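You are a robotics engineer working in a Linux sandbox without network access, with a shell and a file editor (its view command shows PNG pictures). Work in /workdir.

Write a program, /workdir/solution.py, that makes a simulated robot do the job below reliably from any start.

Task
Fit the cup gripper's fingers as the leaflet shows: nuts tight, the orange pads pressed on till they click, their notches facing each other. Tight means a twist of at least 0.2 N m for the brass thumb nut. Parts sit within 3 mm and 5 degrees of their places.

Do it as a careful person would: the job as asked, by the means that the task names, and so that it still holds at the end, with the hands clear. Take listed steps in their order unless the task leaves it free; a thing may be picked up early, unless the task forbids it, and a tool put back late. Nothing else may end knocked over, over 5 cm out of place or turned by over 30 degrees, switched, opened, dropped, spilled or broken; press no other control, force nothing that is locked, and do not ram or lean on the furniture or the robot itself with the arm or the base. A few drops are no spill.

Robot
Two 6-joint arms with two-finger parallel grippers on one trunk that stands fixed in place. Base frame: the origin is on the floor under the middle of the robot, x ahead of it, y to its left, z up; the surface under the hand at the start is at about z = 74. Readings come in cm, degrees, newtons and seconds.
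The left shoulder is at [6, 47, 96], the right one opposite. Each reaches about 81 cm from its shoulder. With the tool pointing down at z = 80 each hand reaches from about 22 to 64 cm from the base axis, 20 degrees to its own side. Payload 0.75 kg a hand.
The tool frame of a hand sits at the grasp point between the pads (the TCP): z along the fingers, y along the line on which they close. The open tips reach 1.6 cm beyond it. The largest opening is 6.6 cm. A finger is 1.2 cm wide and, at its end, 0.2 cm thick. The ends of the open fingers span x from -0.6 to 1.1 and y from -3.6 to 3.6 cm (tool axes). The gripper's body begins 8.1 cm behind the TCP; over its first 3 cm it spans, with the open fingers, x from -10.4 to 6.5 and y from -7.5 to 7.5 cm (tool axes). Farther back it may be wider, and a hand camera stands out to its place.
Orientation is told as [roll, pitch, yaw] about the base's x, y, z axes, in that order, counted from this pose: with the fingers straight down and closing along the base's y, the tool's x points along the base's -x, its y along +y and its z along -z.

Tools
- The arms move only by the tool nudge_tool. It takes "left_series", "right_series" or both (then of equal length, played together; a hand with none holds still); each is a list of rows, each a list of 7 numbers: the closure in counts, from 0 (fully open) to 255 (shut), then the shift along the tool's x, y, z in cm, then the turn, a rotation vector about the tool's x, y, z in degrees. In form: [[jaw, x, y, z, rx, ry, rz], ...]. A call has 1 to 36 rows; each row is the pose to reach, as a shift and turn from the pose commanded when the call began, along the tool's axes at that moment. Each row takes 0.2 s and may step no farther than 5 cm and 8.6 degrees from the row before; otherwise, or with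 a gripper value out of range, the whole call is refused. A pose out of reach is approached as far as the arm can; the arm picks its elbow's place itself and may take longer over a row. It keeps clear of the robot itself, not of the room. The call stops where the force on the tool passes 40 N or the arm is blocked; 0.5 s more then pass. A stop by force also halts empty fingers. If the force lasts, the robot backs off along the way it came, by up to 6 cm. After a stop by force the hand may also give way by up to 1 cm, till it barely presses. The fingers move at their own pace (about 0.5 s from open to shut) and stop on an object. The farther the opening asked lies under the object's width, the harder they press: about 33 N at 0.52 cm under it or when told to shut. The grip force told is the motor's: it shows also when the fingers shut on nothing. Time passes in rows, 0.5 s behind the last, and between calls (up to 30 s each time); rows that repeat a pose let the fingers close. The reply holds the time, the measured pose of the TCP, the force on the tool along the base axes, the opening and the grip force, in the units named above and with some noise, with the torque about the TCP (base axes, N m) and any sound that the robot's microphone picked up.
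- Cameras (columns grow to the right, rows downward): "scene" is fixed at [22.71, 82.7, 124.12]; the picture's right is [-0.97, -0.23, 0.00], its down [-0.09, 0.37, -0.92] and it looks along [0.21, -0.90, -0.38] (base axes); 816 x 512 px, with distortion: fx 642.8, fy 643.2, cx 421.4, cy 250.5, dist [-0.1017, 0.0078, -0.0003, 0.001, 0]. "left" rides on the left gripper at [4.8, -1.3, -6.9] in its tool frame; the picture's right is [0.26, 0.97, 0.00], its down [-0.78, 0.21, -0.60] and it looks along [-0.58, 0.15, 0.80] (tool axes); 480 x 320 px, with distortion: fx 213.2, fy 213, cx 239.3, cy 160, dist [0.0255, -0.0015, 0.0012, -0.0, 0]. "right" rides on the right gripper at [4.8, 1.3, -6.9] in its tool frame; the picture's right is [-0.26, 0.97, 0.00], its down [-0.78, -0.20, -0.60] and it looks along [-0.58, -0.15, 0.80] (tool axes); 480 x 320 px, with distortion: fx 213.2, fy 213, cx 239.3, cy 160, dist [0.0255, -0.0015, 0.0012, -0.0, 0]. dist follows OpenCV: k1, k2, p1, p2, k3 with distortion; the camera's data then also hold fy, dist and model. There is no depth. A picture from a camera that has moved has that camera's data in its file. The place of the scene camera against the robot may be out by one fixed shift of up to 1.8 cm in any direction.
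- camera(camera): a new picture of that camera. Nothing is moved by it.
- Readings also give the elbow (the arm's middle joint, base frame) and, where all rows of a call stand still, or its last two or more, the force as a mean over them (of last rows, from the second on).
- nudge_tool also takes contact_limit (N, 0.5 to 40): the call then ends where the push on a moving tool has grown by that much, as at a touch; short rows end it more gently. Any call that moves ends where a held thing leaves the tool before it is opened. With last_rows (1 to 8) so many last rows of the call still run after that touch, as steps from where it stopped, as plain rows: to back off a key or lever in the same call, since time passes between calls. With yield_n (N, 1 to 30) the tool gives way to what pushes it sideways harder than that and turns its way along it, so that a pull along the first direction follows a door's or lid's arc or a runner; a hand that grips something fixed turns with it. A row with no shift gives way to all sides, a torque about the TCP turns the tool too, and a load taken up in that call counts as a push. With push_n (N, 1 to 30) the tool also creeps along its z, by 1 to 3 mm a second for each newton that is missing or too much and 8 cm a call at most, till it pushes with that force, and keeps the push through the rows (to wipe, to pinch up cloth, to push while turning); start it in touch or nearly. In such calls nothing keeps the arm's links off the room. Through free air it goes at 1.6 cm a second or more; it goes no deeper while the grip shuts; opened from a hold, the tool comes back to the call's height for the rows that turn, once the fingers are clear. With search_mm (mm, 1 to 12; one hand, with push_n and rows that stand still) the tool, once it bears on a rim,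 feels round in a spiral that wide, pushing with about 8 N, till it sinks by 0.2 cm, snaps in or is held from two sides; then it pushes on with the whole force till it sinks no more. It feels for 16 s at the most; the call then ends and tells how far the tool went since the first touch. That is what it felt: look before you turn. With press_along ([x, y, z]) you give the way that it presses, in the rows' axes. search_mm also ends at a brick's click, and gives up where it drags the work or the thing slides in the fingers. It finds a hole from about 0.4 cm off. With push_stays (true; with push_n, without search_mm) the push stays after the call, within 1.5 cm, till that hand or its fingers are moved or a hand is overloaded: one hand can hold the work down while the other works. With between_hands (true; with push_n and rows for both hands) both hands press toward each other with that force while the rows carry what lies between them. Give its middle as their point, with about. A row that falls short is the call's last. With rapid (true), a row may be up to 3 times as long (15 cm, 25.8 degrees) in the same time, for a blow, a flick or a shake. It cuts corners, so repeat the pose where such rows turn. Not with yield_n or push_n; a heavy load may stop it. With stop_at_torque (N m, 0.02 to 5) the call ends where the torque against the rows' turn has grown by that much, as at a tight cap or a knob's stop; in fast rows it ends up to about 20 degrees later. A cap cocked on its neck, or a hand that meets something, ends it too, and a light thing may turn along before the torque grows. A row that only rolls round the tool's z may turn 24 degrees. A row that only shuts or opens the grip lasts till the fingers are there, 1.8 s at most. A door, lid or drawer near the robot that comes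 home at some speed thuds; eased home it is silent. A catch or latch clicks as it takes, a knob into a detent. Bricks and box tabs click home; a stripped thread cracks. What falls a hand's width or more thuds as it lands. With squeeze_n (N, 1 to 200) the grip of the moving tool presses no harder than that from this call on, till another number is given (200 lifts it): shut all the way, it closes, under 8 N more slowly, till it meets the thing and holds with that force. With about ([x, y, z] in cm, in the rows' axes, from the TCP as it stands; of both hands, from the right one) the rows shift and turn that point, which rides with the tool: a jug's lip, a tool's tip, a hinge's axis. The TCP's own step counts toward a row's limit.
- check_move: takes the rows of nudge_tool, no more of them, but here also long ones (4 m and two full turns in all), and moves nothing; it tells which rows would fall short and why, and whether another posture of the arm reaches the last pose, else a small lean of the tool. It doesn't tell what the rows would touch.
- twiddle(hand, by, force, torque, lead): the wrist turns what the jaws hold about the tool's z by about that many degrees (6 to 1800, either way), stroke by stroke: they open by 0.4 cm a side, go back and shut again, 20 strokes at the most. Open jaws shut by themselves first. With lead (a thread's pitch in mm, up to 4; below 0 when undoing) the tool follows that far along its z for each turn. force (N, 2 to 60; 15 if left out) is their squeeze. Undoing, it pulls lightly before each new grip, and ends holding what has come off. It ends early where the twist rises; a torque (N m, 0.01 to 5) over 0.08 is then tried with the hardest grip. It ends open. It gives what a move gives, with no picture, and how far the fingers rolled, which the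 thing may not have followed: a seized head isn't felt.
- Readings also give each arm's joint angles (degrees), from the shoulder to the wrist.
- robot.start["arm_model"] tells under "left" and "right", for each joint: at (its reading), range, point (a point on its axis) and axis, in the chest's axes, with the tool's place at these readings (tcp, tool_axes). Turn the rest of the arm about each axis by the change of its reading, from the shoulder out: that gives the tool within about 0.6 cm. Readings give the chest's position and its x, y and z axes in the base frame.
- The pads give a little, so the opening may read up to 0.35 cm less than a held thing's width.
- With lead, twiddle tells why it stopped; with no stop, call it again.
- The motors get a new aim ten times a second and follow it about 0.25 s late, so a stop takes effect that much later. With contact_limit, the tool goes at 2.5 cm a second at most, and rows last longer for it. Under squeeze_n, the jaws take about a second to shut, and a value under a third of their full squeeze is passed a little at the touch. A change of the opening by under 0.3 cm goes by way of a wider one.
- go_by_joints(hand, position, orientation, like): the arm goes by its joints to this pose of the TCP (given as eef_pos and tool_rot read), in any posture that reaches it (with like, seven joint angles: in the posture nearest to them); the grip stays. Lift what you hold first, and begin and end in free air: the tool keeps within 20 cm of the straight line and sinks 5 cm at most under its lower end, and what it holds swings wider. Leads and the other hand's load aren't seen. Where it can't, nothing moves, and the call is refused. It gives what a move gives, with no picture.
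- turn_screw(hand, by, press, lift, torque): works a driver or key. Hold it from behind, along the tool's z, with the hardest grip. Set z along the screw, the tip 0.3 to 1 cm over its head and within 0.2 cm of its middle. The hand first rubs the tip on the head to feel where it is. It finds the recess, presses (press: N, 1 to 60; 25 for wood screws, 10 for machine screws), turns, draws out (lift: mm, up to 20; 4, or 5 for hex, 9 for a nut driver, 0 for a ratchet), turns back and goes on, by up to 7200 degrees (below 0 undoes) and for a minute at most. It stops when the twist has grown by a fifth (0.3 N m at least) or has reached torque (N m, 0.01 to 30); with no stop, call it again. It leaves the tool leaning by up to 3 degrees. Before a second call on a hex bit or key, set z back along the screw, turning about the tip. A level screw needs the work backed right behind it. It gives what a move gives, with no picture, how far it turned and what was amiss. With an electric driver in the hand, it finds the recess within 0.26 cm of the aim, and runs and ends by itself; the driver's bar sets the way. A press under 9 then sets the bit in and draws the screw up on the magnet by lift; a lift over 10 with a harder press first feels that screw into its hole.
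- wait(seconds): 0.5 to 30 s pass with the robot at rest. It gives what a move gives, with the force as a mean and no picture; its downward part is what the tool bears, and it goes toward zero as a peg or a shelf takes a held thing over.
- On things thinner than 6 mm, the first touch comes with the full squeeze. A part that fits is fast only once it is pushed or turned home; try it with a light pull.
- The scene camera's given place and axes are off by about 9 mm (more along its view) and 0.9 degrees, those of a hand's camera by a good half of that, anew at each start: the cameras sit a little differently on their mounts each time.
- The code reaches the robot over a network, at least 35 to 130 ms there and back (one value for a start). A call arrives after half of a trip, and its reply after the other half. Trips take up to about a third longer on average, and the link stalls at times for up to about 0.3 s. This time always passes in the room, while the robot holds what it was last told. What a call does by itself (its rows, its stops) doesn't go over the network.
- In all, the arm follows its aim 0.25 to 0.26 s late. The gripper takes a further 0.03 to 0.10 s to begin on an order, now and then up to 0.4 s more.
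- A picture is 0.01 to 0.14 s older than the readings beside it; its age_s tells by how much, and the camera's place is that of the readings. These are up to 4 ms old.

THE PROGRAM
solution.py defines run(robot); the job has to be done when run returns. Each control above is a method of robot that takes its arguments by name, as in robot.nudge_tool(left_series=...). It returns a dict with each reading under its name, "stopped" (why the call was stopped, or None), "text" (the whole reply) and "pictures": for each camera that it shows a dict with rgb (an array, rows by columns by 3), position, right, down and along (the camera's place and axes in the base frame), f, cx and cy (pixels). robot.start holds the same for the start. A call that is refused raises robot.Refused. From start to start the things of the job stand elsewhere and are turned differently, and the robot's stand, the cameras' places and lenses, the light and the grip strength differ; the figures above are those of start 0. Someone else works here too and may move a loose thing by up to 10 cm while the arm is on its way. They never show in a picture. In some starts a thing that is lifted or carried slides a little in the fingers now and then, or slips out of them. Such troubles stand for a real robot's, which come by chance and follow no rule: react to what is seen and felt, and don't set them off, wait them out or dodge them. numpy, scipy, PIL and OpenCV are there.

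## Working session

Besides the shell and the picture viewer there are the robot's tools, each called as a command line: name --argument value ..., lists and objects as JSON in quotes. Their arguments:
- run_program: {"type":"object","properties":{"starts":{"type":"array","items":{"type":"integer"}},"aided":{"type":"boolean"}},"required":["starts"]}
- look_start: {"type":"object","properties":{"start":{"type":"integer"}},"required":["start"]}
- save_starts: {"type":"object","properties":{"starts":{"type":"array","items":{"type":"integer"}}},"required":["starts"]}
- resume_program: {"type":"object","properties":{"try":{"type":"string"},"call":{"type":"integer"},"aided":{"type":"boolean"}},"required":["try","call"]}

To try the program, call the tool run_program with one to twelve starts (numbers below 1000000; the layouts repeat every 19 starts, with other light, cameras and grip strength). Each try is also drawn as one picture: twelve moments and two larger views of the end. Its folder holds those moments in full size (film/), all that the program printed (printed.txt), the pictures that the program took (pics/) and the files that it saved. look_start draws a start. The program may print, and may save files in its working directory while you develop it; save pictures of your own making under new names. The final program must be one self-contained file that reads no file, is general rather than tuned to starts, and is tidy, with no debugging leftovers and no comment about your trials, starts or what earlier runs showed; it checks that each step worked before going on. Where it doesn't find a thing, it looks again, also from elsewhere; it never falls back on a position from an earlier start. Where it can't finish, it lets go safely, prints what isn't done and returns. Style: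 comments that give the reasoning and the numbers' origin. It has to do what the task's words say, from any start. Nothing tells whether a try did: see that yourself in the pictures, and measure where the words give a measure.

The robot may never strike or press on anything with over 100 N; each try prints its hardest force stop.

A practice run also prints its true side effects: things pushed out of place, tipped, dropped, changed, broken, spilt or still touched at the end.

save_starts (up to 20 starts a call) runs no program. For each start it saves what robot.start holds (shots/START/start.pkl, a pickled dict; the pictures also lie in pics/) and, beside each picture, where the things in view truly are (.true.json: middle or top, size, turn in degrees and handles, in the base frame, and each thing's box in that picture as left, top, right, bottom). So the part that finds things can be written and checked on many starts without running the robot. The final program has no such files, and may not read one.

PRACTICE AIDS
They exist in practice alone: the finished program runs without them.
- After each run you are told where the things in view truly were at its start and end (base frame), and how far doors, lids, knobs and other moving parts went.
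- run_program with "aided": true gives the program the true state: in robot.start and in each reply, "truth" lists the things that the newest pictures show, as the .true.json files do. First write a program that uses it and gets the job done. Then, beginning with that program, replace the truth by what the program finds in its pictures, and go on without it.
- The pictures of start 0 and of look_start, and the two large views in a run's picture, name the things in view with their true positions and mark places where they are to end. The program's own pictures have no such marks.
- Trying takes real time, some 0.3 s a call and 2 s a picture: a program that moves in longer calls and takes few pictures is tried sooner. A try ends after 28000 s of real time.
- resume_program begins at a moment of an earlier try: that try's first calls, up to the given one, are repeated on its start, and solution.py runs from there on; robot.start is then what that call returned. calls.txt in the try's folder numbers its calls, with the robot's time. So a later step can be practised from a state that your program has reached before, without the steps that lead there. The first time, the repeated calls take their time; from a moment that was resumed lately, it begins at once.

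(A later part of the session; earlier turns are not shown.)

```bash
cd /workdir; cat src/d_search.py src/e_arm.py src/f_cell.py
```

```text
# ------------------------------------------------------------------------- searching in pictures

@functools.lru_cache(None)
def aspect(kind, bearing, elevation):
    """48 edge points and directions of a kind as seen from one side, given in steps of 15 degrees."""
    shape = SHAPES[kind]
    way = (spin(Z, bearing * 15 * DEG) @ spin(Y, -elevation * 15 * DEG))[:3, 0]
    points, directions, _ = shape.outline(shape.middle + way * (25 + 2 * shape.radius), shape.radius / 1500)
    chosen = np.linspace(0, len(points) - 1, 48).astype(int)
    return np.stack([points[chosen], directions[chosen]])


class Search:
    """Scores poses of one kind by colour and edges in several pictures at once. What is printed on
    the leaflet, or lines up by chance, fails in the views from other sides."""

    def __init__(self, kind, pictures, known):
        self.kind, self.known, self.views = kind, known, []
        for picture in pictures:
            back = invert(picture.pose)
            depth = picture.depths(picture.robot_parts + [(shape, back @ pose) for shape, pose in known])
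            if kind != "body":  # broad dark patches are the robot
                dark = np.uint8(picture.rgb.max(2) < 60)
                depth[cv2.morphologyEx(dark, cv2.MORPH_OPEN, np.ones((15, 15))) > 0] = 0
            for shape, pose in known:  # their edges are spoken for
                pixels = picture.project(place(back @ pose, shape.outline(invert(back @ pose)[:3, 3], 0.004)[0]))
                for step in itertools.product((-1, 0, 1), repeat=2):
                    depth[picture.index(pixels + step)] = 0
            self.views.append((picture, back, depth, picture.tint(kind)))

    @staticmethod
    def sights(picture, depth, points):
        """Pixel indices of points, and their weights: none if hidden, less if small in the picture."""
        pixels = picture.project(points)
        at = picture.index(pixels)
        seen = picture.contains(pixels) & (points[..., 2] > 1) & (points[..., 2] < depth[at])
        return at, seen * np.minimum(picture.focal[0] / 7 / np.maximum(points[..., 2], 1), 1)

    def colour(self, poses, cores):
        total, weight = 0, 0.15 * len(cores)
        for picture, back, depth, tint in self.views:
            at, seen = self.sights(picture, depth, place(back @ poses, cores))
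            total, weight = total + (tint[at] * seen).sum(1), weight + seen.sum(1)
        return total / weight

    def edges(self, poses, slack):
        """The clearness of the edges, each of which may lie slack pixels off. It is the geometric
        mean over six stretches of the outline, so that one strong edge of something else won't do."""
        total, weight = 0, 0.5  # half a view's worth of doubt
        for picture, back, depth, _ in self.views:
            seen_as = back @ poses
            eye = unit(invert(seen_as)[:, :3, 3] - SHAPES[self.kind].middle)
            sides = np.round(np.c_[np.arctan2(eye[:, 1], eye[:, 0]), np.arcsin(eye[:, 2])] / (15 * DEG)).astype(int)
            _, first, which = np.unique(sides @ (100, 1), return_index=True, return_inverse=True)
            table = np.array([aspect(self.kind, *sides[i].tolist()) for i in first])[which]
            points = place(seen_as, table[:, 0])
            at, seen = self.sights(picture, depth, points)
            clear = picture.widened_edges[slack][(picture.slant(picture.normals(points, rotate(seen_as, table[:, 1]))), *at)]
            sums, counts = ((v * seen).reshape(-1, 6, 8).sum(2) for v in (clear / 255, 1))
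            merit = np.exp(np.log((sums + 0.2) / (counts + 1) + 0.02).mean(1))
            total, weight = total + merit * seen.mean(1), weight + seen.mean(1)
        return total / weight

    def best(self, spots, rest, turns):
        """The best score and pose of a kind lying one way on any of the spots, with any of the turns."""
        cores, random = CORES[self.kind], np.random.default_rng(0)
        plain = self.kind in ROUND and rest[2, 2] > 0.9

        def poses(tries):
            return shift(*tries[:, :3].T) @ spin(Z, tries[:, 3]) @ rest

        def top(tries, measure, count, share=0.0):
            """The best tries, as far as they have a share of the highest score."""
            scores = np.concatenate([measure(poses(tries[i:i + 20000])) for i in range(0, len(tries), 20000)])
            order = np.argsort(-scores)[:count]
            return tries[order[scores[order] >= share * scores.max()] if share else order], scores.max()

        def merit(slack, strict=True):
            def measure(poses):
                edges = self.edges(poses, slack)
                if strict and self.kind == "dowel":  # a strip that looks like a dowel goes on beyond its ends
                    edges -= 0.8 * np.maximum(*[self.edges(poses @ shift(z=way), slack) for way in (-4, 4)])
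                return edges * self.colour(poses, cores) * self.free(poses)
            return measure

        tries, score = top(np.c_[spots, np.zeros(len(spots))], lambda poses: self.colour(poses, cores[:1]), 4000, 0.5)
        if score < 0.3:
            return 0.0, None
        if not plain:
            tries = np.c_[tries[:, :3].repeat(len(turns), 0), np.tile(turns, len(tries))]
        tries, _ = top(tries, lambda poses: self.colour(poses, cores), 100000 // len(self.views), 0.7)
        tries, _ = top(tries, merit(2, strict=False), 1500)
        tries, score = top(tries, merit(2), 30)
        for slack, step, count in ((1, 0.3, 10), (0, 0.15, 4), (0, 0.06, 1)):
            jitter = random.normal(0, step, (1200 // len(tries), len(tries), 4)) * (1, 1, 0, 0 if plain else 0.25)
            tries, score = top(np.vstack([tries, *(tries + jitter)]), merit(slack), count)
        return score, poses(tries)[0]

    def free(self, poses):
        """Whether the poses leave the known things their room; the cores lie about 0.6 cm deep."""
        cores = place(poses, CORES[self.kind])
        return np.all([shape.distance(place(invert(pose), cores)).min(1) > 0.45 for shape, pose in self.known], axis=0)
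# -------------------------------------------------------------------------------- moving an arm

class Trouble(Exception):
    """A step did not work out; the caller looks again and tries anew."""


def resample(path, stride, turn):
    """The joint path without its first point, cut into steps of the tool no longer than given."""
    steps = untwist(invert(links(path[:-1])[-1]) @ links(path[1:])[-1])
    counts = np.ceil(np.max([length(steps[:, :3]) / stride, length(steps[:, 3:]) / turn,
                             abs(np.diff(path, axis=0)).max(1) / (1.5 * turn)], axis=0)).clip(1)
    return np.vstack([np.linspace(a, b, int(n) + 1)[1:] for a, b, n in zip(path, path[1:], counts)])


class Arm:
    """Brings the joint readings to wanted values, to about 0.7 mm at the tool.

    Each joint sags under gravity and only starts when its aim leads by its friction play. Both
    are added to the aims. The robot takes rows relative to its last aim, which it does not tell;
    so that is tracked here, and corrected from where the joints come to rest.
    """

    def __init__(self, robot, hand, shoulder):
        self.robot, self.hand, self.shoulder = robot, hand, shoulder
        self.closure = 0
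        self.read(robot.start)
        self.lose_aim()

    def read(self, reply):
        mirror = 1 if self.hand == "right" else np.array([-1, 1, 1, -1, 1, -1])
        joints = np.delete(reply[self.hand + "_joint angles"], 2) * DEG * mirror
        # The position is told far more finely than the angles, so it has the last word.
        tcp, twists = links(joints)[-1][:3, 3], joint_twists(joints)
        miss = reply[self.hand + "_eef_pos"] - self.shoulder[:3, 3] - tcp
        self.joints = joints + np.linalg.pinv(twists[:3] + np.cross(twists[3:].T, tcp).T) @ miss
        self.opening, self.reply = reply[self.hand + "_grip_width"], reply

    @staticmethod
    def yielding(joints):
        """Each joint's sag and play, as fitted to some 500 logged moves; the play grows with the load."""
        _, shoulder, elbow, roll, bend, wrist, _ = links(joints)
        upper, fore, hand = rotate(shoulder, UPPER_ARM) / 30, elbow[:3, 2], wrist[:3, 2]
        pitch = shoulder[:3, 1]
        sag = DEG * np.array([0, np.cross(UP, 0.83 * upper + 0.72 * fore) @ pitch,
                              np.cross(UP, 0.44 * fore + 0.21 * hand) @ pitch, np.cross(UP, 0.39 * hand) @ roll[:3, 2],
                              np.cross(UP, 0.44 * hand) @ bend[:3, 1], np.cross(UP, -0.49 * wrist[:3, 0]) @ hand])
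        return sag, DEG * np.array([0.26, 0.12, 0.28, 0.14, 0.11, 0.35]) + 0.52 * abs(sag)

    def lose_aim(self):
        """After the robot has changed its aim by itself, the middle of the play is the best guess."""
        self.aim = self.joints - self.yielding(self.joints)[0]
        self.doubt = np.full(6, (0.7 * DEG) ** 2)

    def send(self, rows, **options):
        rows = [[int(row[0]), *np.round(row[1:], 4).tolist()] for row in rows]
        self.read(self.robot.nudge_tool(**{self.hand + "_series": rows}, **options))

    def follow(self, path, stride=3.0, turn=7 * DEG, free=True, **options):
        """Moves through the joint readings of path. Returns why it was stopped, or None.
        Unless the way is free, falling short tells nothing about the aim."""
        aims, at, moved = [self.aim], self.joints, np.zeros(6, bool)
        for joints in resample(np.vstack([self.joints, path]), stride, turn):
            sag, play = self.yielding(joints)
            moves = abs(joints - at) > 0.03 * DEG
            aims.append(np.where(moves, joints - sag + np.sign(joints - at) * play, aims[-1]))
            at, moved = np.where(moves, joints, at), moved | moves
        aims = resample(np.array(aims), 4.8, 8.2 * DEG)  # just inside the limits of a row
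        while len(aims):
            rows = untwist(invert(links(self.aim)[-1]) @ links(aims[:36])[-1])
            rows = rows[np.maximum.accumulate(length(rows[:, 3:])) < 150 * DEG]  # rotation vectors wrap at 180
            self.send([[self.closure, *row[:3], *row[3:] / DEG] for row in rows], **options)
            self.aim, aims = aims[len(rows) - 1], aims[len(rows):]
            if self.reply["stopped"]:
                self.lose_aim()
                return self.reply["stopped"]
        if free:  # a joint rests within some 0.13 degrees of where it should
            self.doubt += (0.08 * DEG) ** 2
            gain = moved * self.doubt / (self.doubt + (0.13 * DEG) ** 2)
            self.aim, self.doubt = self.aim + gain * (self.joints - at), (1 - gain) * self.doubt
        return None

    def set_jaws(self, opening, **options):
        """Opens or shuts to a width. The second row lets the fingers come to rest."""
        self.closure = round(255 * (1 - min(opening / FULL_OPENING, 1)))
        self.send([[self.closure] + [0.0] * 6] * 2, **options)


# --------------------------------------------------------- the work cell: safe moves and looking

HANDS = ("left", "right")
TRAVEL_GAP = 3.0  # fast rows cut corners by a centimetre or so


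def hanging(bearing, lean, roll=0.0):
    """A tool pointing down, its tips swung out by lean towards a bearing, then rolled.
    Unrolled, it closes level and has its camera on the side that it leans away from."""
    return spin(Z, bearing) @ spin(Y, np.pi - lean) @ spin(Z, roll)


# High up before its own shoulder, a hand is out of the other's way and of the scene camera's view.
PARKED = joints_for(shift(31, 0, 19) @ hanging(0, 30 * DEG))


def table_grid(x0, x1, y0, y1, step):
    spots = np.mgrid[x0:x1:step, y0:y1:step].reshape(2, -1).T
    return np.c_[spots, np.full(len(spots), TABLE)]


class Cell:
    def __init__(self, robot):
        self.robot, self.map = robot, Map(robot.start)
        self.arms = {hand: Arm(robot, hand, self.map.shoulders[hand]) for hand in HANDS}
        self.random = np.random.default_rng(0)
        self.lenses = {hand: Picture(hand, robot.start["pictures"][hand]) for hand in HANDS}
        self.body = None
        self.floor = TABLE + FINGER_TOP  # until the loose parts are found, the tallest may stand anywhere

    # ---- where things are

    def tool(self, hand):
        return self.map.tool(hand, self.arms[hand].joints)

    def things(self, kind):
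        return [thing for thing in self.map.things if thing.kind == kind]

    def held(self, hand):
        return next((thing for thing in self.map.things if thing.holder == hand), None)

    def standing(self, skip=()):
        return [(thing.shape, self.map.pose(thing)) for thing in self.map.things if not thing.holder and thing not in skip]

    def gaps(self, shape, poses, skip=(), table=True):
        """How clear a shape is of everything on the table at each of the poses."""
        gaps = [clearance(shape, poses, other, where) for other, where in self.standing(skip)]
        if table:
            gaps.append(place(poses, np.vstack(shape.corners))[..., 2].min(1) - self.floor)
        return np.min(gaps, axis=0)

    def hand_gaps(self, hand, tools, opening=None):
        """How clear a hand and its load are at each of the tool poses, of the other hand too."""
        other = HANDS[hand == "left"]
        gaps = [self.gaps(PALM, tools), self.gaps(jaws(self.arms[hand].opening if opening is None else opening), tools),
                clearance(PALM, tools, PALM, self.tool(other), 10.0) - 6]
        if load := self.held(hand):
            gaps.append(self.gaps(load.shape, tools @ self.map.frames[load]))
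        return np.min(gaps, axis=0)

    # ---- moving

    def drive(self, hand, path, **options):
        stopped = self.arms[hand].follow(path, **options)
        self.map.moved(hand, self.arms[hand].joints)
        return stopped

    def way(self, hand, goal):
        """A clear joint path to goal: straight if it can, else with the hand raised from the shoulder."""
        start = self.arms[hand].joints
        for lifts in sorted(itertools.product((0, 6, 12, 20, 30), repeat=2), key=sum):
            vias = [ends + lift * DEG * np.array([0, -1, 0, 0, 0.5, 0]) for ends, lift in zip((start, goal), lifts)]
            path = np.array([start, *[via.clip(JOINT_LOW, JOINT_HIGH) for via, lift in zip(vias, lifts) if lift], goal])
            tools = self.map.tool(hand, np.vstack([start, resample(path, 2.0, 8 * DEG)]))
            gaps = self.hand_gaps(hand, tools)
            # The ends may be closer to things; from there the gap has to open steadily.
            opens = [gaps[end] - 0.2 + 0.15 * length(tools[:, :3, 3] - tools[end, :3, 3]) for end in (0, -1)]
            if (gaps >= np.minimum(np.min(opens, axis=0), TRAVEL_GAP)).all():
                return path[1:]
        return None

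    def travel(self, hand, goal):
        path = self.way(hand, goal)
        if path is None:
            raise Trouble("no clear way for the %s hand" % hand)
        if stopped := self.drive(hand, path):
            raise Trouble("the %s hand was stopped: %s" % (hand, stopped))

    def straight(self, hand, target, stride=1.0, **options):
        """Moves the tool in a line. Returns why it was stopped, or None."""
        start = self.tool(hand)
        way = untwist(invert(start) @ target)
        count = int(max(length(way[:3]) / stride, length(way[3:]) / (6 * DEG))) + 1
        path = self.map.joints(hand, start @ twist(np.outer(np.arange(1, count + 1) / count, way)))
        slack = np.array([3, 2, 6, 5, 6, 5]) * DEG  # of the margin that the plans leave
        if ((path < JOINT_LOW - slack) | (path > JOINT_HIGH + slack)).any():
            raise Trouble("out of the %s hand's reach" % hand)
        return self.drive(hand, path, **options)

    def park(self, hand):
        if abs(self.arms[hand].joints - PARKED).max() > 5 * DEG:
            self.travel(hand, PARKED)

    def use(self, hand):
        self.park(HANDS[hand == "left"])

    # ---- looking

    def look(self, camera):
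        data = self.robot.camera(camera=camera)["pictures"][camera]
        return self.map.study(camera, data, self.arms[camera].opening if camera in HANDS else None)

    def viewpoints(self, hand, points, nearest, farthest, count=500):
        """Random clear poses from which a hand's camera looks at one of the points, past the
        fingers. Returns their joints and how well (0 to 1) each shows each point."""
        draw, lens, mount = self.random.uniform, self.lenses[hand], self.map.frames[hand, "mount"]
        bearing = draw(-np.pi, np.pi, count)
        tools = hanging(bearing, draw(0, 35 * DEG, count), draw(-np.pi, np.pi, count))
        rays = unit(np.c_[draw(-0.3, 0.3, count), draw(-0.5, -0.15, count), np.ones(count)])
        aimed = place(mount, rays * draw(nearest, farthest, (count, 1)))
        tools[:, :3, 3] = self.random.choice(points, count) - rotate(tools, aimed[:, None])[:, 0]
        tools = tools[within_reach(self.map.joints(hand, tools))]
        tools = tools[self.hand_gaps(hand, tools) > TRAVEL_GAP] if len(tools) else tools
        own = [(jaws(self.arms[hand].opening), invert(mount))]
        depth, shows = lens.depths(own), np.zeros((len(tools), len(points)))
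        for camera, row in zip(tools @ mount, shows):
            row[:] = Search.sights(lens, depth, place(invert(camera), points))[1]
            for shape, pose in self.standing():
                if shape.radius > 5:
                    back, seen = invert(pose), np.flatnonzero(row)
                    row[seen] *= ~shape.hides(place(back, camera[None, :3, 3])[0], place(back, points[seen]), short=2.5)
        return self.map.joints(hand, tools), shows

    def survey(self, hand, points, wanted, nearest, farthest, most):
        """Takes the pictures that show most of what is still wanted of the points, which lessens."""
        joints, shows = self.viewpoints(hand, points, nearest, farthest)
        spots, pictures = self.map.tool(hand, joints)[:, :3, 3], []
        while len(pictures) < most and len(joints):
            way = abs(joints - self.arms[hand].joints).max(1)
            gains = shows @ wanted / (1 + 0.15 * way)
            best = gains.argmax()
            if gains[best] < 0.02 * len(points):
                break
            if self.way(hand, joints[best]) is not None:
                self.use(hand)
                self.travel(hand, joints[best])
                pictures.append(self.look(hand))
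                wanted *= 1 - 0.6 * shows[best]
            shows[length(spots - spots[best]) < nearest / 4] = 0  # the next one from elsewhere
        return pictures

    def search(self, kind, pictures, spots, upright=False, skip=()):
        """The best score and pose of one more thing of a kind. Upright is likeliest, so it wins ties."""
        search = Search(kind, pictures, self.standing(skip))
        turns = np.arange(-30, 31, 5) if kind == "leaflet" else np.arange(0, 360, 10)  # the leaflet faces the robot
        found = [search.best(spots, rest, turns * DEG) for rest in rests(kind)[:1 if upright else None]]
        return max(((score * (0.9 if i else 1), pose) for i, (score, pose) in enumerate(found)), key=lambda pair: pair[0])

    def find_body(self):
        """Finds the body and the leaflet in the scene picture; failing that, with the hands moved aside."""
        self.body, scene = Thing("body"), self.map.study("scene", self.robot.start["pictures"]["scene"])
        for hand in (*HANDS, None):
            _, pose = self.search("body", [scene], table_grid(28, 72, -32, 32, 1.0), upright=True, skip=[self.body])
            if pose is not None:
                self.map.put(self.body, pose, 4.0, 0.0, 0.0, 5 * DEG)
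                self.map.check(scene, self.body)
            if self.body.sight:
                break
            if hand is None:
                raise Trouble("the gripper's body is not to be seen")
            self.drive(hand, [PARKED])
            scene = self.look("scene")
        scene.pose, (x, y, _) = self.map.camera(scene), self.map.pose(self.body)[:3, 3]
        _, pose = self.search("leaflet", [scene], table_grid(x + 5, x + 30, y - 22, y + 22, 1.0), upright=True)
        self.map.put(Thing("leaflet"), pose, 2.0, 0.1, 0.3 * DEG, 3 * DEG)
        return scene

    def take_stock(self):
        """Has each hand look at the body from two sides, which calibrates it, and then over the table."""
        pictures, area = [self.find_body()], self.work_area(2.0)
        wanted = np.ones(len(area))
        for hand in HANDS:
            jaw_tops = place(self.map.pose(self.body), [(x, y, JAW_TOP) for x in (-2, 2) for y in (-12, -6, 0, 6, 12)])
            pictures += self.survey(hand, jaw_tops, np.ones(len(jaw_tops)), 18, 26, 2)
            pictures += self.survey(hand, area, wanted, 24, 34, 6)
        for picture in pictures:
            picture.pose = self.map.camera(picture)
        spots = self.work_area(0.5)
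        for kind in ("block", "finger", "finger", "pad", "pad", "nut", "nut", "dowel", "dowel"):
            score, pose = self.search(kind, pictures, spots, upright=kind != "dowel")
            if pose is not None:
                self.map.put(Thing(kind), pose, 0.3, 0.03, 0.3 * DEG, 4 * DEG)
        self.floor = TABLE

    def work_area(self, step, spread=36):
        """Spots on the table round the body that an arm can reach. The base plate counts as table."""
        body = self.map.pose(self.body)
        spots = table_grid(body[0, 3] - 30, body[0, 3] + 22, body[1, 3] - spread, body[1, 3] + spread, step)
        spots[:, 2] += 0.6 * (abs(place(invert(body), spots)[:, :2]) < (5.5, 8.0)).all(1)
        room = np.min([shape.distance(place(invert(pose), spots + 0.6 * UP)) for shape, pose in self.standing()
                       if shape.radius > 10], axis=0)
        return spots[(room > 0.3) & (np.min([length(spots - s[:3, 3]) for s in self.map.shoulders.values()], axis=0) < 79)]
```

```bash
cd /workdir; cat src/g_grips.py dev/hooks.py dev/xlib.py dev/x1.py dev/x2.py dev/build.sh dev/load.py dev/mock.py dev/t_plan.py dev/mont.py; ls runs runs/013_start13 shots | head -80
```

```text
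# ------------------------------------------------------------------------------- choosing grips

# Where each kind can be pinched: the point, the axis along which the jaws close, and the width.
PINCHES = {"dowel": [((0, 0, 3.6), Y, 1.2)],
           "nut": [((0, 0, 1.0), Y, 2.62)],
           "pad": [((0.2, 0, 1.8), Y, 3.4), ((0.5, 0, 1.5), Z, 3.0)],
           "finger": [((POST_X, 0, 5.3), X, 1.36), ((POST_X, 0, 5.3), Y, 3.2), ((0.8, 0, 0.85), Y, 3.2)]}


@functools.lru_cache(None)
def grips(kind):
    """Tool poses in the thing's frame, from all round each pinch and with the camera on either side,
    and their widths. The fingers must stay clear of the thing but for their tips."""
    tools, widths = [], []
    for point, axis, width in PINCHES[kind]:
        frame = shift(*point) @ {X: spin(Z, np.pi / 2), Y: np.eye(4), Z: spin(X, np.pi / 2)}[axis]
        angles, rolls = np.meshgrid(np.arange(0, 360, 7.5) * DEG, (0, np.pi))
        poses = frame @ spin(Y, angles.ravel()) @ spin(Z, rolls.ravel()) @ shift(-TIP_X, 0, -PAD_Z)
        clear = np.minimum(clearance(jaws(width + 1), poses, SHAPES[kind], np.eye(4)) - 0.3,
                           clearance(PALM, poses, SHAPES[kind], np.eye(4)) - 0.8)
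        tools += list(poses[clear > 0])
        widths += [width] * (clear > 0).sum()
    return np.array(tools), np.array(widths)


def twins(kind, pose):
    """The poses that come to the same. For a round thing, one of them has its y level."""
    if kind not in ROUND:
        return pose[None]
    level = pose @ spin(Z, np.arctan2(pose[2, 1], pose[2, 0]))
    height = 2 * SHAPES[kind].middle[2]
    turned = level @ spin(Z, np.arange(0, 360, 15) * DEG)
    return np.vstack([turned, turned @ shift(z=height) @ spin(Y, np.pi)])


def seat(kind, side):
    """A part's place on the body's jaw at +y (side 1) or -y, as the leaflet shows it."""
    finger = spin(Z, side * np.pi / 2) @ shift(HOLE_Y - DOWEL_HOLE_X, 0, JAW_TOP)
    return finger @ {"dowel": shift(DOWEL_HOLE_X, 0, -HOLE_DEPTH), "finger": np.eye(4),
                     "nut": shift(STUD_HOLE_X, 0, FOOT), "pad": shift(POST_X, 0, POST_TOP)}[kind]


class Planner:
    def __init__(self, cell):
        self.cell, self.map = cell, cell.map

    def effort(self, hand, tools):
        """How awkward the tool poses are for an arm; infinite out of its reach."""
        joints = self.map.joints(hand, tools)
        spare = np.minimum(joints - JOINT_LOW, JOINT_HIGH - joints).min(-1)
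        lean = np.arccos(-tools[..., 2, 2].clip(-1, 1))
        view = np.arccos(-(tools @ self.map.frames[hand, "mount"])[..., 2, 2].clip(-1, 1))
        cost = (np.maximum(1 - spare / (20 * DEG), 0) + (lean / (45 * DEG)) ** 2
                + (np.maximum(view - 45 * DEG, 0) / (30 * DEG)) ** 2 + 0.1 * abs(joints[..., 5]))
        return np.where((spare > 0) & (lean < 65 * DEG), cost, np.inf)

    def options(self, hand, thing, poses, rise, wanted=True):
        """For each grip on a thing, the least cost of having it at one of the poses, and that tool pose.
        The hand has to be clear there with its jaws ajar, and in reach up to rise above."""
        holds, widths = grips(thing.kind)
        tools = poses[None] @ holds[:, None]
        costs = np.maximum(self.effort(hand, tools), self.effort(hand, shift(z=rise) @ tools))
        costs[(abs(tools[..., 2, 1]) > 0.12) | ~np.reshape(wanted, (-1, 1))] = np.inf  # the jaws close level
        for width in set(widths):
            live = np.isfinite(costs) & (widths == width)[:, None]
            if live.any():
                tips = self.cell.gaps(jaws(width + 1.2), tools[live], [thing])
                rest = self.cell.gaps(PALM, tools[live], [thing])
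                costs[live] += np.where((tips > 0.1) & (rest > 0.5), np.maximum(0.6 - tips, 0) + np.maximum(2 - rest, 0), np.inf)
        best = np.arange(len(holds)), costs.argmin(1)
        return costs[best], tools[best]


# ======== development hooks (not in the final program)
import pickle, time, traceback, sys, json, warnings
warnings.filterwarnings('ignore','Gimbal')
np.set_printoptions(suppress=True,linewidth=220,precision=2)
LOG=open('log.txt','w'); REC=[]; FITS=[]; T0=time.time(); NOW={'t':0,'n':0,'truth':{}}
def log(*a):
    print('[%d %.0f]'%(NOW['n'],NOW['t']),*a,file=LOG,flush=True)
class Spy:
    def __init__(s,r): s.r=r; s.start=r.start; s.Refused=r.Refused; NOW['truth']=r.start.get('truth')
    def __getattr__(s,name):
        def call(**kw):
            o=getattr(s.r,name)(**kw); NOW['n']+=1; NOW['t']=o.get('time_s',NOW['t'])
            if o.get('truth'): NOW['truth']=o['truth']
            REC.append((name,kw,{k:v for k,v in o.items() if k!='pictures'}))
            if name!='camera':
                h=kw.get('hand') or ('left' if 'left_series' in kw else 'right')
                extra=[l for l in o['text'].split('\n') if not l.startswith(('time_s','left_','right_','chest','left joints','right joints','truth'))]
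                log('  ',name[:5],h[0],len(kw.get(h+'_series',[])),{k:v for k,v in kw.items() if 'series' not in k and k!='hand'} or '',o.get(h+'_eef_pos'),'F',o.get(h+'_ft_force'),'M',o.get(h+'_moment'),'w',o.get(h+'_grip_width'),o.get(h+'_grasp_force'),*extra,*([o['stopped']] if o['stopped'] and not any(o['stopped'] in e for e in extra) else []))
            return o
        return call
def dots(im,uv,col,s):
    for u in uv: cv2.circle(im,(int(round((u[0]+.5)*s*4-2)),int(round((u[1]+.5)*s*4-2))),3,col,-1,cv2.LINE_AA,2)
_fit=Map.fit
def _logfit(self,p,t,*a,**k):
    f=_fit(self,p,t,*a,**k); f.kind=t.kind if t else 'jaws'; FITS.append(f); return f
Map.fit=_logfit
_study=Map.study
def _logstudy(self,camera,*a,**k):
    FITS.clear(); p=_study(self,camera,*a,**k); s=2
    log('  pic',camera,' '.join('%s:%d/%.2f/%.1f/%.1f'%(f.kind[:2],f.count,f.match,f.blur,f.surprise) for f in FITS if f.match and (f.kind!='jaws' or f.match<.8)))
    im=cv2.resize(p.rgb[...,::-1].clip(0,255).astype(np.uint8),None,fx=s,fy=s,interpolation=cv2.INTER_CUBIC)
    for f in FITS:
        if f.match and f.kind!='jaws': dots(im,f.pixels[f.hits],(0,255,0),s); dots(im,f.pixels[~f.hits],(0,0,255),s)
    cv2.imwrite('fit_%03d_%s.jpg'%(NOW['n'],camera),im); return p
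Map.study=_logstudy
def deg(R): return np.degrees(Rotation.from_matrix(R[:3,:3]).as_euler('xyz'))
def show(m):
    for t in m.things: log('   ',t.kind,t.holder or '',place(m.pose(t),[t.shape.middle])[0],deg(m.pose(t)).round(1),'fitted' if t.fitted else '')
def truth(name=None):
    for t in NOW['truth'] or []:
        if name is None or name in t['name']: log('    TRUE',t['name'],t['centre'],t['yaw'],t['tilt'])
def save(cell,tag=''):
    pickle.dump(dict(map=freeze(cell),n=NOW['n']),open('state_%03d%s.pkl'%(NOW['n'],tag),'wb'))
def freeze(c):
    m=c.map; key=lambda k:m.things.index(k) if isinstance(k,Thing) and k in m.things else None if isinstance(k,Thing) else k
    return dict(things=[{k:v for k,v in vars(t).items() if k!='shape'} for t in m.things],frames=[(key(k),m.slots[k],m.frames[k]) for k in m.slots],rest={k:v for k,v in vars(m).items() if k not in('things','frames','slots')},
        arms={h:{k:v for k,v in vars(a).items() if k not in('robot','reply')} for h,a in c.arms.items()},lenses={h:{k:v for k,v in vars(p).items() if k in('size','focal','centre','distortion')} for h,p in c.lenses.items()})
def thaw(cls,robot,path):
    d=pickle.load(open(path,'rb')); NOW['n']=d['n']; d=d['map']; c=cls.__new__(cls); m=c.map=Map.__new__(Map); vars(m).update(d['rest']); m.things=[]; m.frames={}; m.slots={}
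    for t in d['things']: th=Thing(t['kind']); vars(th).update(t); m.things.append(th)
    for k,s,f in d['frames']:
        k=m.things[k] if isinstance(k,int) else Thing('nut') if k is None else k; m.slots[k]=s; m.frames[k]=f
    c.floor=TABLE; c.robot=robot; c.random=np.random.default_rng(0); c.arms={}; c.lenses={}; c.body=c.things('body')[0]
    for h in HANDS:
        a=c.arms[h]=Arm.__new__(Arm); vars(a).update(d['arms'][h]); a.robot=robot; p=c.lenses[h]=Picture.__new__(Picture); vars(p).update(d['lenses'][h])
    return c
def guarded(fn):
    def run(robot):
        try: fn(Spy(robot))
        except BaseException: log(traceback.format_exc()); print(traceback.format_exc()[-300:])
        finally: pickle.dump(REC,open('rec.pkl','wb')); log('real %.0f s cpu %.0f s'%(time.time()-T0,time.process_time()))
    return run
def rel(c,t,goal): 
    d=untwist(invert(goal)@c.map.pose(t)); return np.r_[rotate(goal,d[:3]),rotate(goal,d[3:])/DEG]
def trueof(c,t):
    nm={'dowel':'steel dowel','finger':'gripper finger','nut':'brass thumb nut','pad':'finger pad'}[t.kind]; mid=place(c.map.pose(t),[t.shape.middle])[0]
    L=[x for x in NOW['truth'] or [] if x['name']==nm]
    if L: x=min(L,key=lambda x:length(mid-x['centre'])); log('    est',t.kind,mid,'true',x['centre'],x['yaw'],x['tilt'])
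def choose(c,kind,sides,hands=HANDS,width=None,only=None):
    P=Planner(c); best=(np.inf,)
    for h in hands:
        for t in [t for t in c.things(kind) if not t.fitted]:
            for sd in sides:
                c2,T2=P.options(h,t,twins(kind,c.map.pose(c.body)@seat(kind,sd)),4)
                if width: c2[grips(kind)[1]!=width]=np.inf
                if only is not None: c2[~only]=np.inf
                c1,T1=P.options(h,t,twins(kind,c.map.pose(t)),4,np.isfinite(c2)); g=(c1+c2).argmin()
                if c1[g]+c2[g]<best[0]: best=(c1[g]+c2[g],h,t,sd,g,T1[g],T2[g])
    co,h,t,sd,g,T1,T2=best; log('plan',kind,h,sd,'cost',co,'lean',np.degrees(np.arccos(-T2[2,2])),'cam up',T2[2,0],'hold',place(grips(kind)[0][g],[(TIP_X,0,PAD_Z)]))
    c.map.frames[t]=c.map.frames[t]  # unchanged
    return h,t,sd,grips(kind)[1][g],T1,T2@invert(grips(kind)[0][g])@(invert(T1@invert(grips(kind)[0][g]))@c.map.pose(t))
def pick(c,h,t,w,T1,**sq):
    hold=invert(c.map.pose(t))@T1; A=c.arms[h]; aim=lambda back:c.map.pose(t)@hold@shift(z=-back)
    c.use(h); c.travel(h,c.map.joints(h,aim(7))); c.map.loosen(t,.1,.02,.1*DEG,1*DEG); c.look(h); assert t.sight
    c.straight(h,aim(3)); c.look(h); A.set_jaws(w+1.4); c.straight(h,aim(0)); c.look(h); log('at grip',untwist(invert(aim(0))@c.tool(h))*[1,1,1,57,57,57])
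    A.set_jaws(0,**sq); c.map.moved(h,A.joints); c.map.hand_over(t,h,A.joints); c.map.loosen_held(t,.15,3*DEG); f0=c.map.frames[t]
    c.straight(h,shift(z=4)@c.tool(h)); c.look(h); log('in hand',untwist(c.map.frames[t]@invert(f0))*[1,1,1,57,57,57],t.sight); trueof(c,t)
def bring(c,h,t,goal,heights):
    gb=invert(c.map.pose(c.body))@goal; G=lambda:c.map.pose(c.body)@gb
    aim=lambda up:shift(z=up)@G()@invert(c.map.frames[t])
    c.travel(h,c.map.joints(h,aim(heights[0])))
    for up in heights[1:]+[None]:
        c.map.loosen_held(t,.02,.3*DEG); c.look(h); log('off',rel(c,t,G()),t.sight); trueof(c,t)
        if up is not None: c.straight(h,aim(up),stride=.5)
    return G,aim
def letgo(c,h,t,w,G,back=5):
    A=c.arms[h]; c.straight(h,c.tool(h)@shift(),free=False) if 0 else None
    A.set_jaws(w+1.4); c.map.moved(h,A.joints); c.map.hand_over(t,h,A.joints); c.map.loosen(t,.05,.3,1*DEG,1*DEG); t.fitted=True
    c.straight(h,shift(z=2)@c.tool(h)@shift(z=-back)); A.set_jaws(6.6); c.look(h); log('after',rel(c,t,G()),t.sight); trueof(c,t)
def down(c,h,t,G,aim,ups):
    for up in ups:
        c.straight(h,aim(up),stride=.2,free=False); log('want',up,'off',rel(c,t,G()))
    c.map.loosen_held(t,.1,1*DEG); c.look(h); log('off',rel(c,t,G())); trueof(c,t)
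@guarded
def run(robot):
    c=Cell(robot); c.take_stock(); show(c.map); save(c)
    for sd in(1,-1):
        h,t,sd,w,T1,goal=choose(c,'dowel',(sd,)); pick(c,h,t,w,T1)
        G,aim=bring(c,h,t,goal,[5,2.5,1.9,1.9]); save(c); log('SAVED')
        down(c,h,t,G,aim,(1.0,0.1)); letgo(c,h,t,w,G); save(c); log('SAVED')
    h,t,sd,w,T1,goal=choose(c,'finger',(1,-1)); pick(c,h,t,w,T1)
    G,aim=bring(c,h,t,goal,[6.5,4.2,3.7,3.7]); save(c); log('SAVED')
    down(c,h,t,G,aim,(3.0,2.4,1.5,.7,0)); letgo(c,h,t,w,G); save(c); log('SAVED')
@guarded
def run(robot):
    c=thaw(Cell,robot,'/workdir/runs/012_start13/state_112.pkl')
    G_=grips('nut')[0]; only=G_[:,2,2]<-.999
    h,t,sd,w,T1,goal=choose(c,'nut',(1,),only=only); pick(c,h,t,w,T1)
    G,aim=bring(c,h,t,goal,[5.5,3,2.6,2.6]); save(c); log('SAVED')
    down(c,h,t,G,aim,(2.2,1.9,1.6,1.3,1.0)); save(c); log('SAVED')
    A=c.arms[h]
    for k in range(3):
        A.read(robot.twiddle(hand=h,by=360,force=15,lead=1.25)); c.look(h); truth('nut')
#!/bin/bash
cd /workdir; cat src/*.py > solution.py; if [ -n "$1" ]; then cat dev/hooks.py "$@" >> solution.py; fi; python3 -m py_compile solution.py && wc -l solution.py
exec(open('/workdir/dev/lib.py').read())
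_h=open('/workdir/dev/hooks.py').read(); NOW={}
exec(_h[_h.index('def thaw'):_h.index('def guarded')])
def truth_of(s):
    out=[]
    for f in glob.glob(f'/workdir/shots/{s%19}/pics/*.true.json'):
        d=json.load(open(f)); d=d['things'] if isinstance(d,dict) else d
        for t in d:
            if not any(t['name']==o['name'] and t['centre']==o['centre'] for o in out): out.append(t)
    return out
def survey_of(s):
    d=glob.glob(f'/workdir/runs/0[01][09]_start{s}')[0]; c=thaw(Cell,None,sorted(glob.glob(d+'/state_*.pkl'))[0]); pics=[]
    for v in pickle.load(open(d+'/pics.pkl','rb')):
        p=Picture.__new__(Picture); vars(p).update(v); p.rgb=np.float32(p.rgb)
        p.develop()
        p.robot_parts=[] if p.camera=='scene' else [(jaws(6.6),invert(c.map.frames[p.camera,'mount']))]; p.pose=c.map.camera(p); pics.append(p)
    return c,pics
# kinematic stand-in with stale pictures: only catches crashes
import sys,pickle,os,numpy as np
s=sys.argv[1]; st=pickle.load(open(f'/workdir/shots/{s}/start.pkl','rb')); os.makedirs('/tmp/mock',exist_ok=True); os.chdir('/tmp/mock')
exec(compile(open('/workdir/solution.py').read(),'solution.py','exec'))
class R:
    start=st
    class Refused(Exception): pass
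    def __init__(s):
        s.o={k:v for k,v in st.items() if k!='pictures'}; s.C={h:tool_reading(st,h) for h in HANDS}; s.m={h:invert(s.C[h])@Picture(h,st['pictures'][h]).read for h in HANDS}
    def nudge_tool(s,**kw):
        for h in HANDS:
            if h+'_series' in kw:
                r=np.array(kw[h+'_series']); assert len(r)<=36; d=np.diff(np.vstack([np.zeros(7),r]),axis=0); assert length(d[:,1:4]).max()<5
                s.C[h]=s.C[h]@twist(r[-1,1:]*[1,1,1,DEG,DEG,DEG]); q=joints_for(invert(shift(6,47 if h=='left' else -47,96))@s.C[h])
                s.o[h+'_eef_pos']=s.C[h][:3,3].tolist(); s.o[h+'_joint angles']=np.insert(q/DEG*(1 if h=='right' else np.array([-1,1,1,-1,1,-1])),2,0).tolist(); s.o['time_s']+=.5+.2*len(r); s.o[h+'_grip_width']=6.6*(1-r[-1,0]/255)
        return dict(s.o)
    def camera(s,camera):
        p=dict(st['pictures'][camera])
        if camera!='scene': M=s.C[camera]@s.m[camera]; p.update(position=M[:3,3],right=M[:3,0],down=M[:3,1],along=M[:3,2],rgb=p['rgb']*0+100)
        return dict(pictures={camera:p})
run(R())
exec(open('/workdir/dev/load.py').read())
def truth_cell(s):
    r=type('R',(),{})(); r.start=pickle.load(open(f'/workdir/shots/{s}/start.pkl','rb')); c=Cell(r); c.floor=TABLE
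    for k,M in truth_things(truth_of(s)):
        if k=='leaflet' and abs(M[1,3])>40: continue
        c.map.put(Thing(k),M,.1,0,0,0)
    c.body=c.things('body')[0]
    if not c.things('leaflet'): c2=thaw(Cell,None,sorted(glob.glob(glob.glob(f'/workdir/runs/0[01][09]_start{s}')[0]+'/state_*.pkl'))[0]); c.map.put(Thing('leaflet'),c2.map.pose(c2.things('leaflet')[0]),.1,0,0,0)
    return c
def tell(T): return 'lean%.0f%s'%(np.degrees(np.arccos(-T[2,2].clip(-1,1))),'^' if T[2,0]>0.05 else 'v')
if __name__=='__main__':
  for s in map(int,sys.argv[1:]):
    c=truth_cell(s); P=Planner(c); out=[]; t0=time.time()
    for kind in('dowel','finger','nut','pad'):
        todo=c.things(kind); sides=[1,-1]
        while todo:
            best=(np.inf,)
            for h in HANDS:
                ends={sd:P.options(h,todo[0],twins(kind,c.map.pose(c.body)@seat(kind,sd)),4) for sd in sides}
                for t in todo:
                    for sd,(c2,T2) in ends.items():
                        c1,T1=P.options(h,t,twins(kind,c.map.pose(t)),4,np.isfinite(c2)); g=(c1+c2).argmin()
                        if c1[g]+c2[g]<best[0]: best=(c1[g]+c2[g],h,t,sd,g,T1[g],T2[g])
            if len(best)==1: t,sd=todo[0],sides[0]; out.append(kind[0].upper()+' NONE')
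            else: co,h,t,sd,g,T1,T2=best; out.append('%s:%s%+d %.1f w%.1f %s'%(kind[0],h[0],sd,co,grips(kind)[1][g],tell(T2)[4:]))
            todo.remove(t); sides.remove(sd); c.map.put(t,c.map.pose(c.body)@seat(kind,sd),.1,0,0,0)
    print(s,' | '.join(out),'%.0fs'%(time.time()-t0),flush=True)
import sys
from PIL import Image, ImageDraw
def mont(files,out,cols=4,scale=1.0,crop=None):
    ims=[Image.open(f).convert('RGB') for f in files]
    if crop: ims=[i.crop(crop) for i in ims]
    w=int(max(i.width for i in ims)*scale); h=int(max(i.height for i in ims)*scale)
    W=Image.new('RGB',(w*cols,h*((len(ims)+cols-1)//cols)))
    for k,(i,f) in enumerate(zip(ims,files)):
        i=i.resize((int(i.width*scale),int(i.height*scale)),Image.BICUBIC)
        ImageDraw.Draw(i).text((3,3),f.split('/')[-1],fill=(255,255,0))
        W.paste(i,((k%cols)*w,(k//cols)*h))
    W.save(out)
if __name__=='__main__':
    out,cols,scale=sys.argv[1],int(sys.argv[2]),float(sys.argv[3])
    a=sys.argv[4:]; crop=None
    if ',' in a[0]: crop=tuple(map(int,a[0].split(','))); a=a[1:]
    mont(a,out,cols,scale,crop)
runs:
002_start16
003_start16
004_start2
005_start1
005_start8
006_start6
006_start7
006_start8
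007_start27
007_start6
007_start8
008_start0
008_start2
008_start7
009_start0
009_start1
009_start2
009_start3
009_start4
009_start5
009_start6
009_start7
009_start8
009_start9
010_start10
010_start11
010_start12
010_start13
010_start14
010_start15
010_start16
010_start17
010_start18
011_start13
011_start6
012_start13
012_start17
013_start13

runs/013_start13:
calls.txt
film
film.png
fit_114_right.jpg
fit_116_right.jpg
fit_119_right.jpg
fit_122_right.jpg
fit_124_right.jpg
fit_126_right.jpg
fit_128_right.jpg
fit_130_right.jpg
fit_136_right.jpg
fit_138_right.jpg
fit_140_right.jpg
fit_142_right.jpg
log.txt
pics
printed.txt
rec.pkl
solution.py
state_130.pkl
state_136.pkl

shots:
0
1
10
11
12
13
14
15
16
17
18
2
3
4
5
```

View /workdir/start0/pics/000_scene.png

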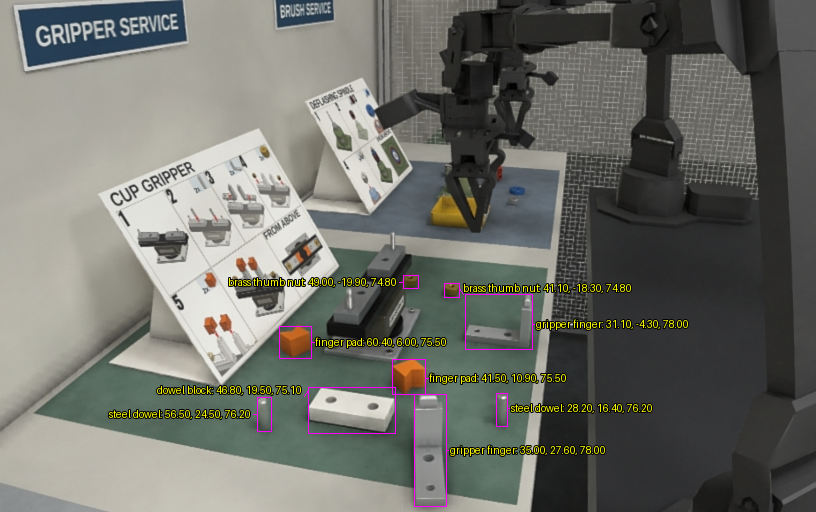

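```bash
cd /workdir; cut -c1-330 runs/013_start13/log.txt | tail -42; cat dev/lib.py; ls pics
```

```text
[124 228] off [ 0.1   0.21  5.53  0.28 -1.02  0.  ] True
[124 228]     est nut [ 46.01 -13.15  91.43] true [45.3, -12.9, 91.5] -54.0 4
[125 230]    nudge r 6  [45.4, -13.27, 90.16] F [0.7, 0.3, 1.1] M [-0.03, 0.01, 0.01] w 2.57 32.7
[126 230]   pic right bo:358/0.72/0.5/1.1 le:51/1.00/5.0/0.1 bl:8/0.38/0.3/0.6 fi:66/0.96/0.3/0.7 fi:95/0.92/0.3/0.6 nu:97/0.66/0.6/0.5
[126 230] off [-0.05 -0.01  2.78  0.05 -0.04  0.37] True
[126 230]     est nut [ 45.88 -13.37  88.68] true [45.1, -13.1, 88.8] -54.0 5
[127 231]    nudge r 1  [45.5, -13.34, 89.8] F [-1.3, -0.9, 0.4] M [0.0, 0.06, 0.11] w 2.57 32.9
[128 231]   pic right bo:364/0.75/0.3/0.8 le:48/1.00/5.0/0.1 fi:55/0.99/0.2/0.8 fi:95/0.91/0.3/0.4 nu:98/0.62/0.5/0.4
[128 231] off [ 0.07 -0.09  2.4  -0.28 -0.41 -0.16] True
[128 231]     est nut [ 45.99 -13.44  88.3 ] true [45.2, -13.2, 88.5] -54.0 5
[129 232]    nudge r 1  [45.48, -13.24, 90.0] F [-3.2, -2.1, 0.0] M [-0.05, 0.02, -0.02] w 2.57 33.0
[130 232]   pic right bo:366/0.71/0.3/1.1 le:49/1.00/5.0/0.1 fi:63/0.98/0.2/0.4 fi:98/0.97/0.3/0.4 nu:97/0.66/0.5/0.3
[130 232] off [ 0.07  0.06  2.6  -0.06 -0.36  0.11] True
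[130 232]     est nut [ 45.99 -13.29  88.5 ] true [45.2, -13.0, 88.6] -54.0 5
[130 232] SAVED
[131 234]    nudge r 3  [45.39, -13.27, 89.38] F [0.3, 1.5, 1.2] M [-0.04, 0.02, 0.0] w 2.57 33.1
[131 234] want 2.2 off [-0.09  0.03  1.99 -0.02 -0.04  0.23]
[132 235]    nudge r 1  [45.41, -13.26, 89.34] F [-2.7, -2.7, -0.4] M [0.03, -0.05, 0.05] w 2.57 33.0
[132 235] want 1.9 off [-0.07  0.04  1.95  0.01 -0.07  0.22]
[133 236]    nudge r 2  [45.46, -13.21, 89.07] F [2.5, 3.1, 7.2] M [-0.1, 0.04, 0.02] w 2.57 33.1
[133 236] want 1.6 off [-0.02  0.09  1.68  0.18 -0.15  0.07]
[134 237]    nudge r 2  [45.54, -13.21, 88.97] F [2.6, 0.9, 2.5] M [0.06, 0.05, 0.04] w 2.54 33.0
[134 237] want 1.3 off [ 0.07  0.09  1.58  0.24 -0.34  0.05]
[135 238]    nudge r 3  [45.58, -13.2, 88.47] F [-1.3, -0.5, 1.8] M [0.03, -0.08, 0.06] w 2.54 33.1
[135 238] want 1.0 off [ 0.11  0.1   1.08  0.28 -0.41 -0.08]
[136 238]   pic right bo:371/0.70/0.4/0.9 le:45/1.00/5.1/0.1 fi:39/1.00/0.3/0.8 fi:94/0.88/0.3/0.6 nu:97/0.77/1.8/0.6
[136 238] off [ 0.14  0.05  1.02  0.43 -0.93 -0.13]
[136 238]     est nut [ 46.05 -13.31  86.92] true [45.3, -13.0, 87.1] -57.0 2
[136 238] SAVED
[137 299]    twidd r 0 {'by': 360, 'force': 15, 'lead': 1.25} [45.4, -13.39, 88.62] F [2.7, 1.9, 1.1] M [-0.02, 0.09, 0.06] w 6.6 0.0 fingers rolled: 153.0 strokes: 5
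[138 299]   pic right bo:138/0.84/1.1/1.3 le:11/1.00/14.1/0.0 fi:207/0.71/0.8/1.2 pa:44/0.90/0.3/2.2 nu:107/0.40/0.5/0.7 do:32/0.69/1.1/0.5
[138 299]     TRUE brass thumb nut [45.3, -13.0, 86.7] 150.0 0
[138 299]     TRUE brass thumb nut [24.4, 11.8, 74.8] 88.0 0
[139 325]    twidd r 0 {'by': 360, 'force': 15, 'lead': 1.25} [45.3, -13.47, 88.46] F [2.2, 2.1, 3.5] M [-0.15, -0.02, 0.0] w 2.6 12.8 fingers rolled: 3.0 strokes: 3 stopped: the arm has no room for the strokes
[140 325]   pic right bo:132/0.81/0.3/0.7 fi:194/0.70/0.4/0.8 pa:27/0.85/0.2/0.6 nu:100/0.61/0.5/0.4 do:32/0.67/0.6/0.5
[140 325]     TRUE brass thumb nut [45.3, -13.0, 86.7] 150.0 0
[140 325]     TRUE brass thumb nut [24.4, 11.8, 74.8] 88.0 0
[141 395]    twidd r 0 {'by': 360, 'force': 15, 'lead': 1.25} [45.0, -13.63, 87.45] F [-2.8, -2.7, -0.1] M [0.03, -0.05, 0.02] w 6.56 0.1 fingers rolled: 3.0 strokes: 3
[142 395]   pic right bo:134/0.68/0.5/0.5 fi:187/0.71/0.4/0.6 pa:31/0.82/0.2/0.8 nu:76/0.20/0.4/0.1 do:36/0.48/0.6/0.2
[142 395]     TRUE brass thumb nut [45.3, -13.0, 86.7] 151.0 0
[142 395]     TRUE brass thumb nut [24.4, 11.8, 74.8] 88.0 0
[142 395] real 213 s cpu 12 s
import glob,pickle,sys,time,json,os
import numpy as np
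np.set_printoptions(suppress=True,linewidth=220,precision=2)
for _f in sorted(glob.glob('/workdir/src/*.py')): exec(compile(open(_f).read(),_f,'exec'))
KIND={'steel dowel':'dowel','gripper finger':'finger','brass thumb nut':'nut','finger pad':'pad','dowel block':'block','leaflet':'leaflet'}
HALF=dict(dowel=2.2,finger=4,nut=.8,pad=1.5,block=1.1)
def truth_things(tr):
    out=[]
    for t in tr:
        k=KIND.get(t['name'])
        if k=='leaflet': out.append((k,shift(*t['centre'][:2],74)@spin(Z,(t['yaw']+90)*DEG)@shift(-9.5)))
        elif k:
            M=shift(*t['centre'])@spin(Z,(t['yaw']+90*(k=='block'))*DEG)@spin(X,np.pi/2*(t['tilt']>45))@shift(z=-HALF[k]); out.append((k,M))
            if k=='block': out.append(('body',shift(*(np.array(t['centre'])+[3.5,-21.5,-1.1]))))
    return out
def dots(im,uv,col,s):
    for u in uv: cv2.circle(im,(int(round((u[0]+.5)*s*4-2)),int(round((u[1]+.5)*s*4-2))),3,col,-1,cv2.LINE_AA,2)
def drawfits(pic,fits,s=2,title=''):
    im=cv2.resize(pic.rgb[...,::-1].clip(0,255).astype(np.uint8),None,fx=s,fy=s,interpolation=cv2.INTER_CUBIC)
    for sh,M in pic.robot_parts:
        uv=pic.project(place(M,sh.wire)); dots(im,uv[pic.contains(uv)],(255,128,0),s)
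    for f in fits:
        if f.count>=8 and hasattr(f,'hits') and len(f.hits)==len(f.pixels):
            dots(im,f.pixels[f.hits],(0,255,0),s); dots(im,f.pixels[~f.hits],(0,0,255),s)
            cv2.putText(im,'%.2f/%.1f'%(f.match,f.surprise),tuple(int(v*s) for v in f.pixels[f.pixels[:,1].argmin()]),0,.4,(0,255,255))
    cv2.putText(im,title,(3,14),0,.5,(255,255,255)); return im
def sheet(ims,cols,out='/tmp/p.png'):
    H,W=max(i.shape[0] for i in ims),max(i.shape[1] for i in ims); ims=[np.pad(i,((0,H-i.shape[0]),(0,W-i.shape[1]),(0,0))) for i in ims]
    ims=list(ims)+[ims[0]*0]*(-len(ims)%cols); cv2.imwrite(out,np.vstack([np.hstack(ims[i:i+cols]) for i in range(0,len(ims),cols)]))
FITS=[]
_fit=Map.fit
def _logfit(self,p,t):
    f=_fit(self,p,t); f.kind=t.kind if t else 'jaws'; FITS.append(f); return f
Map.fit=_logfit
```

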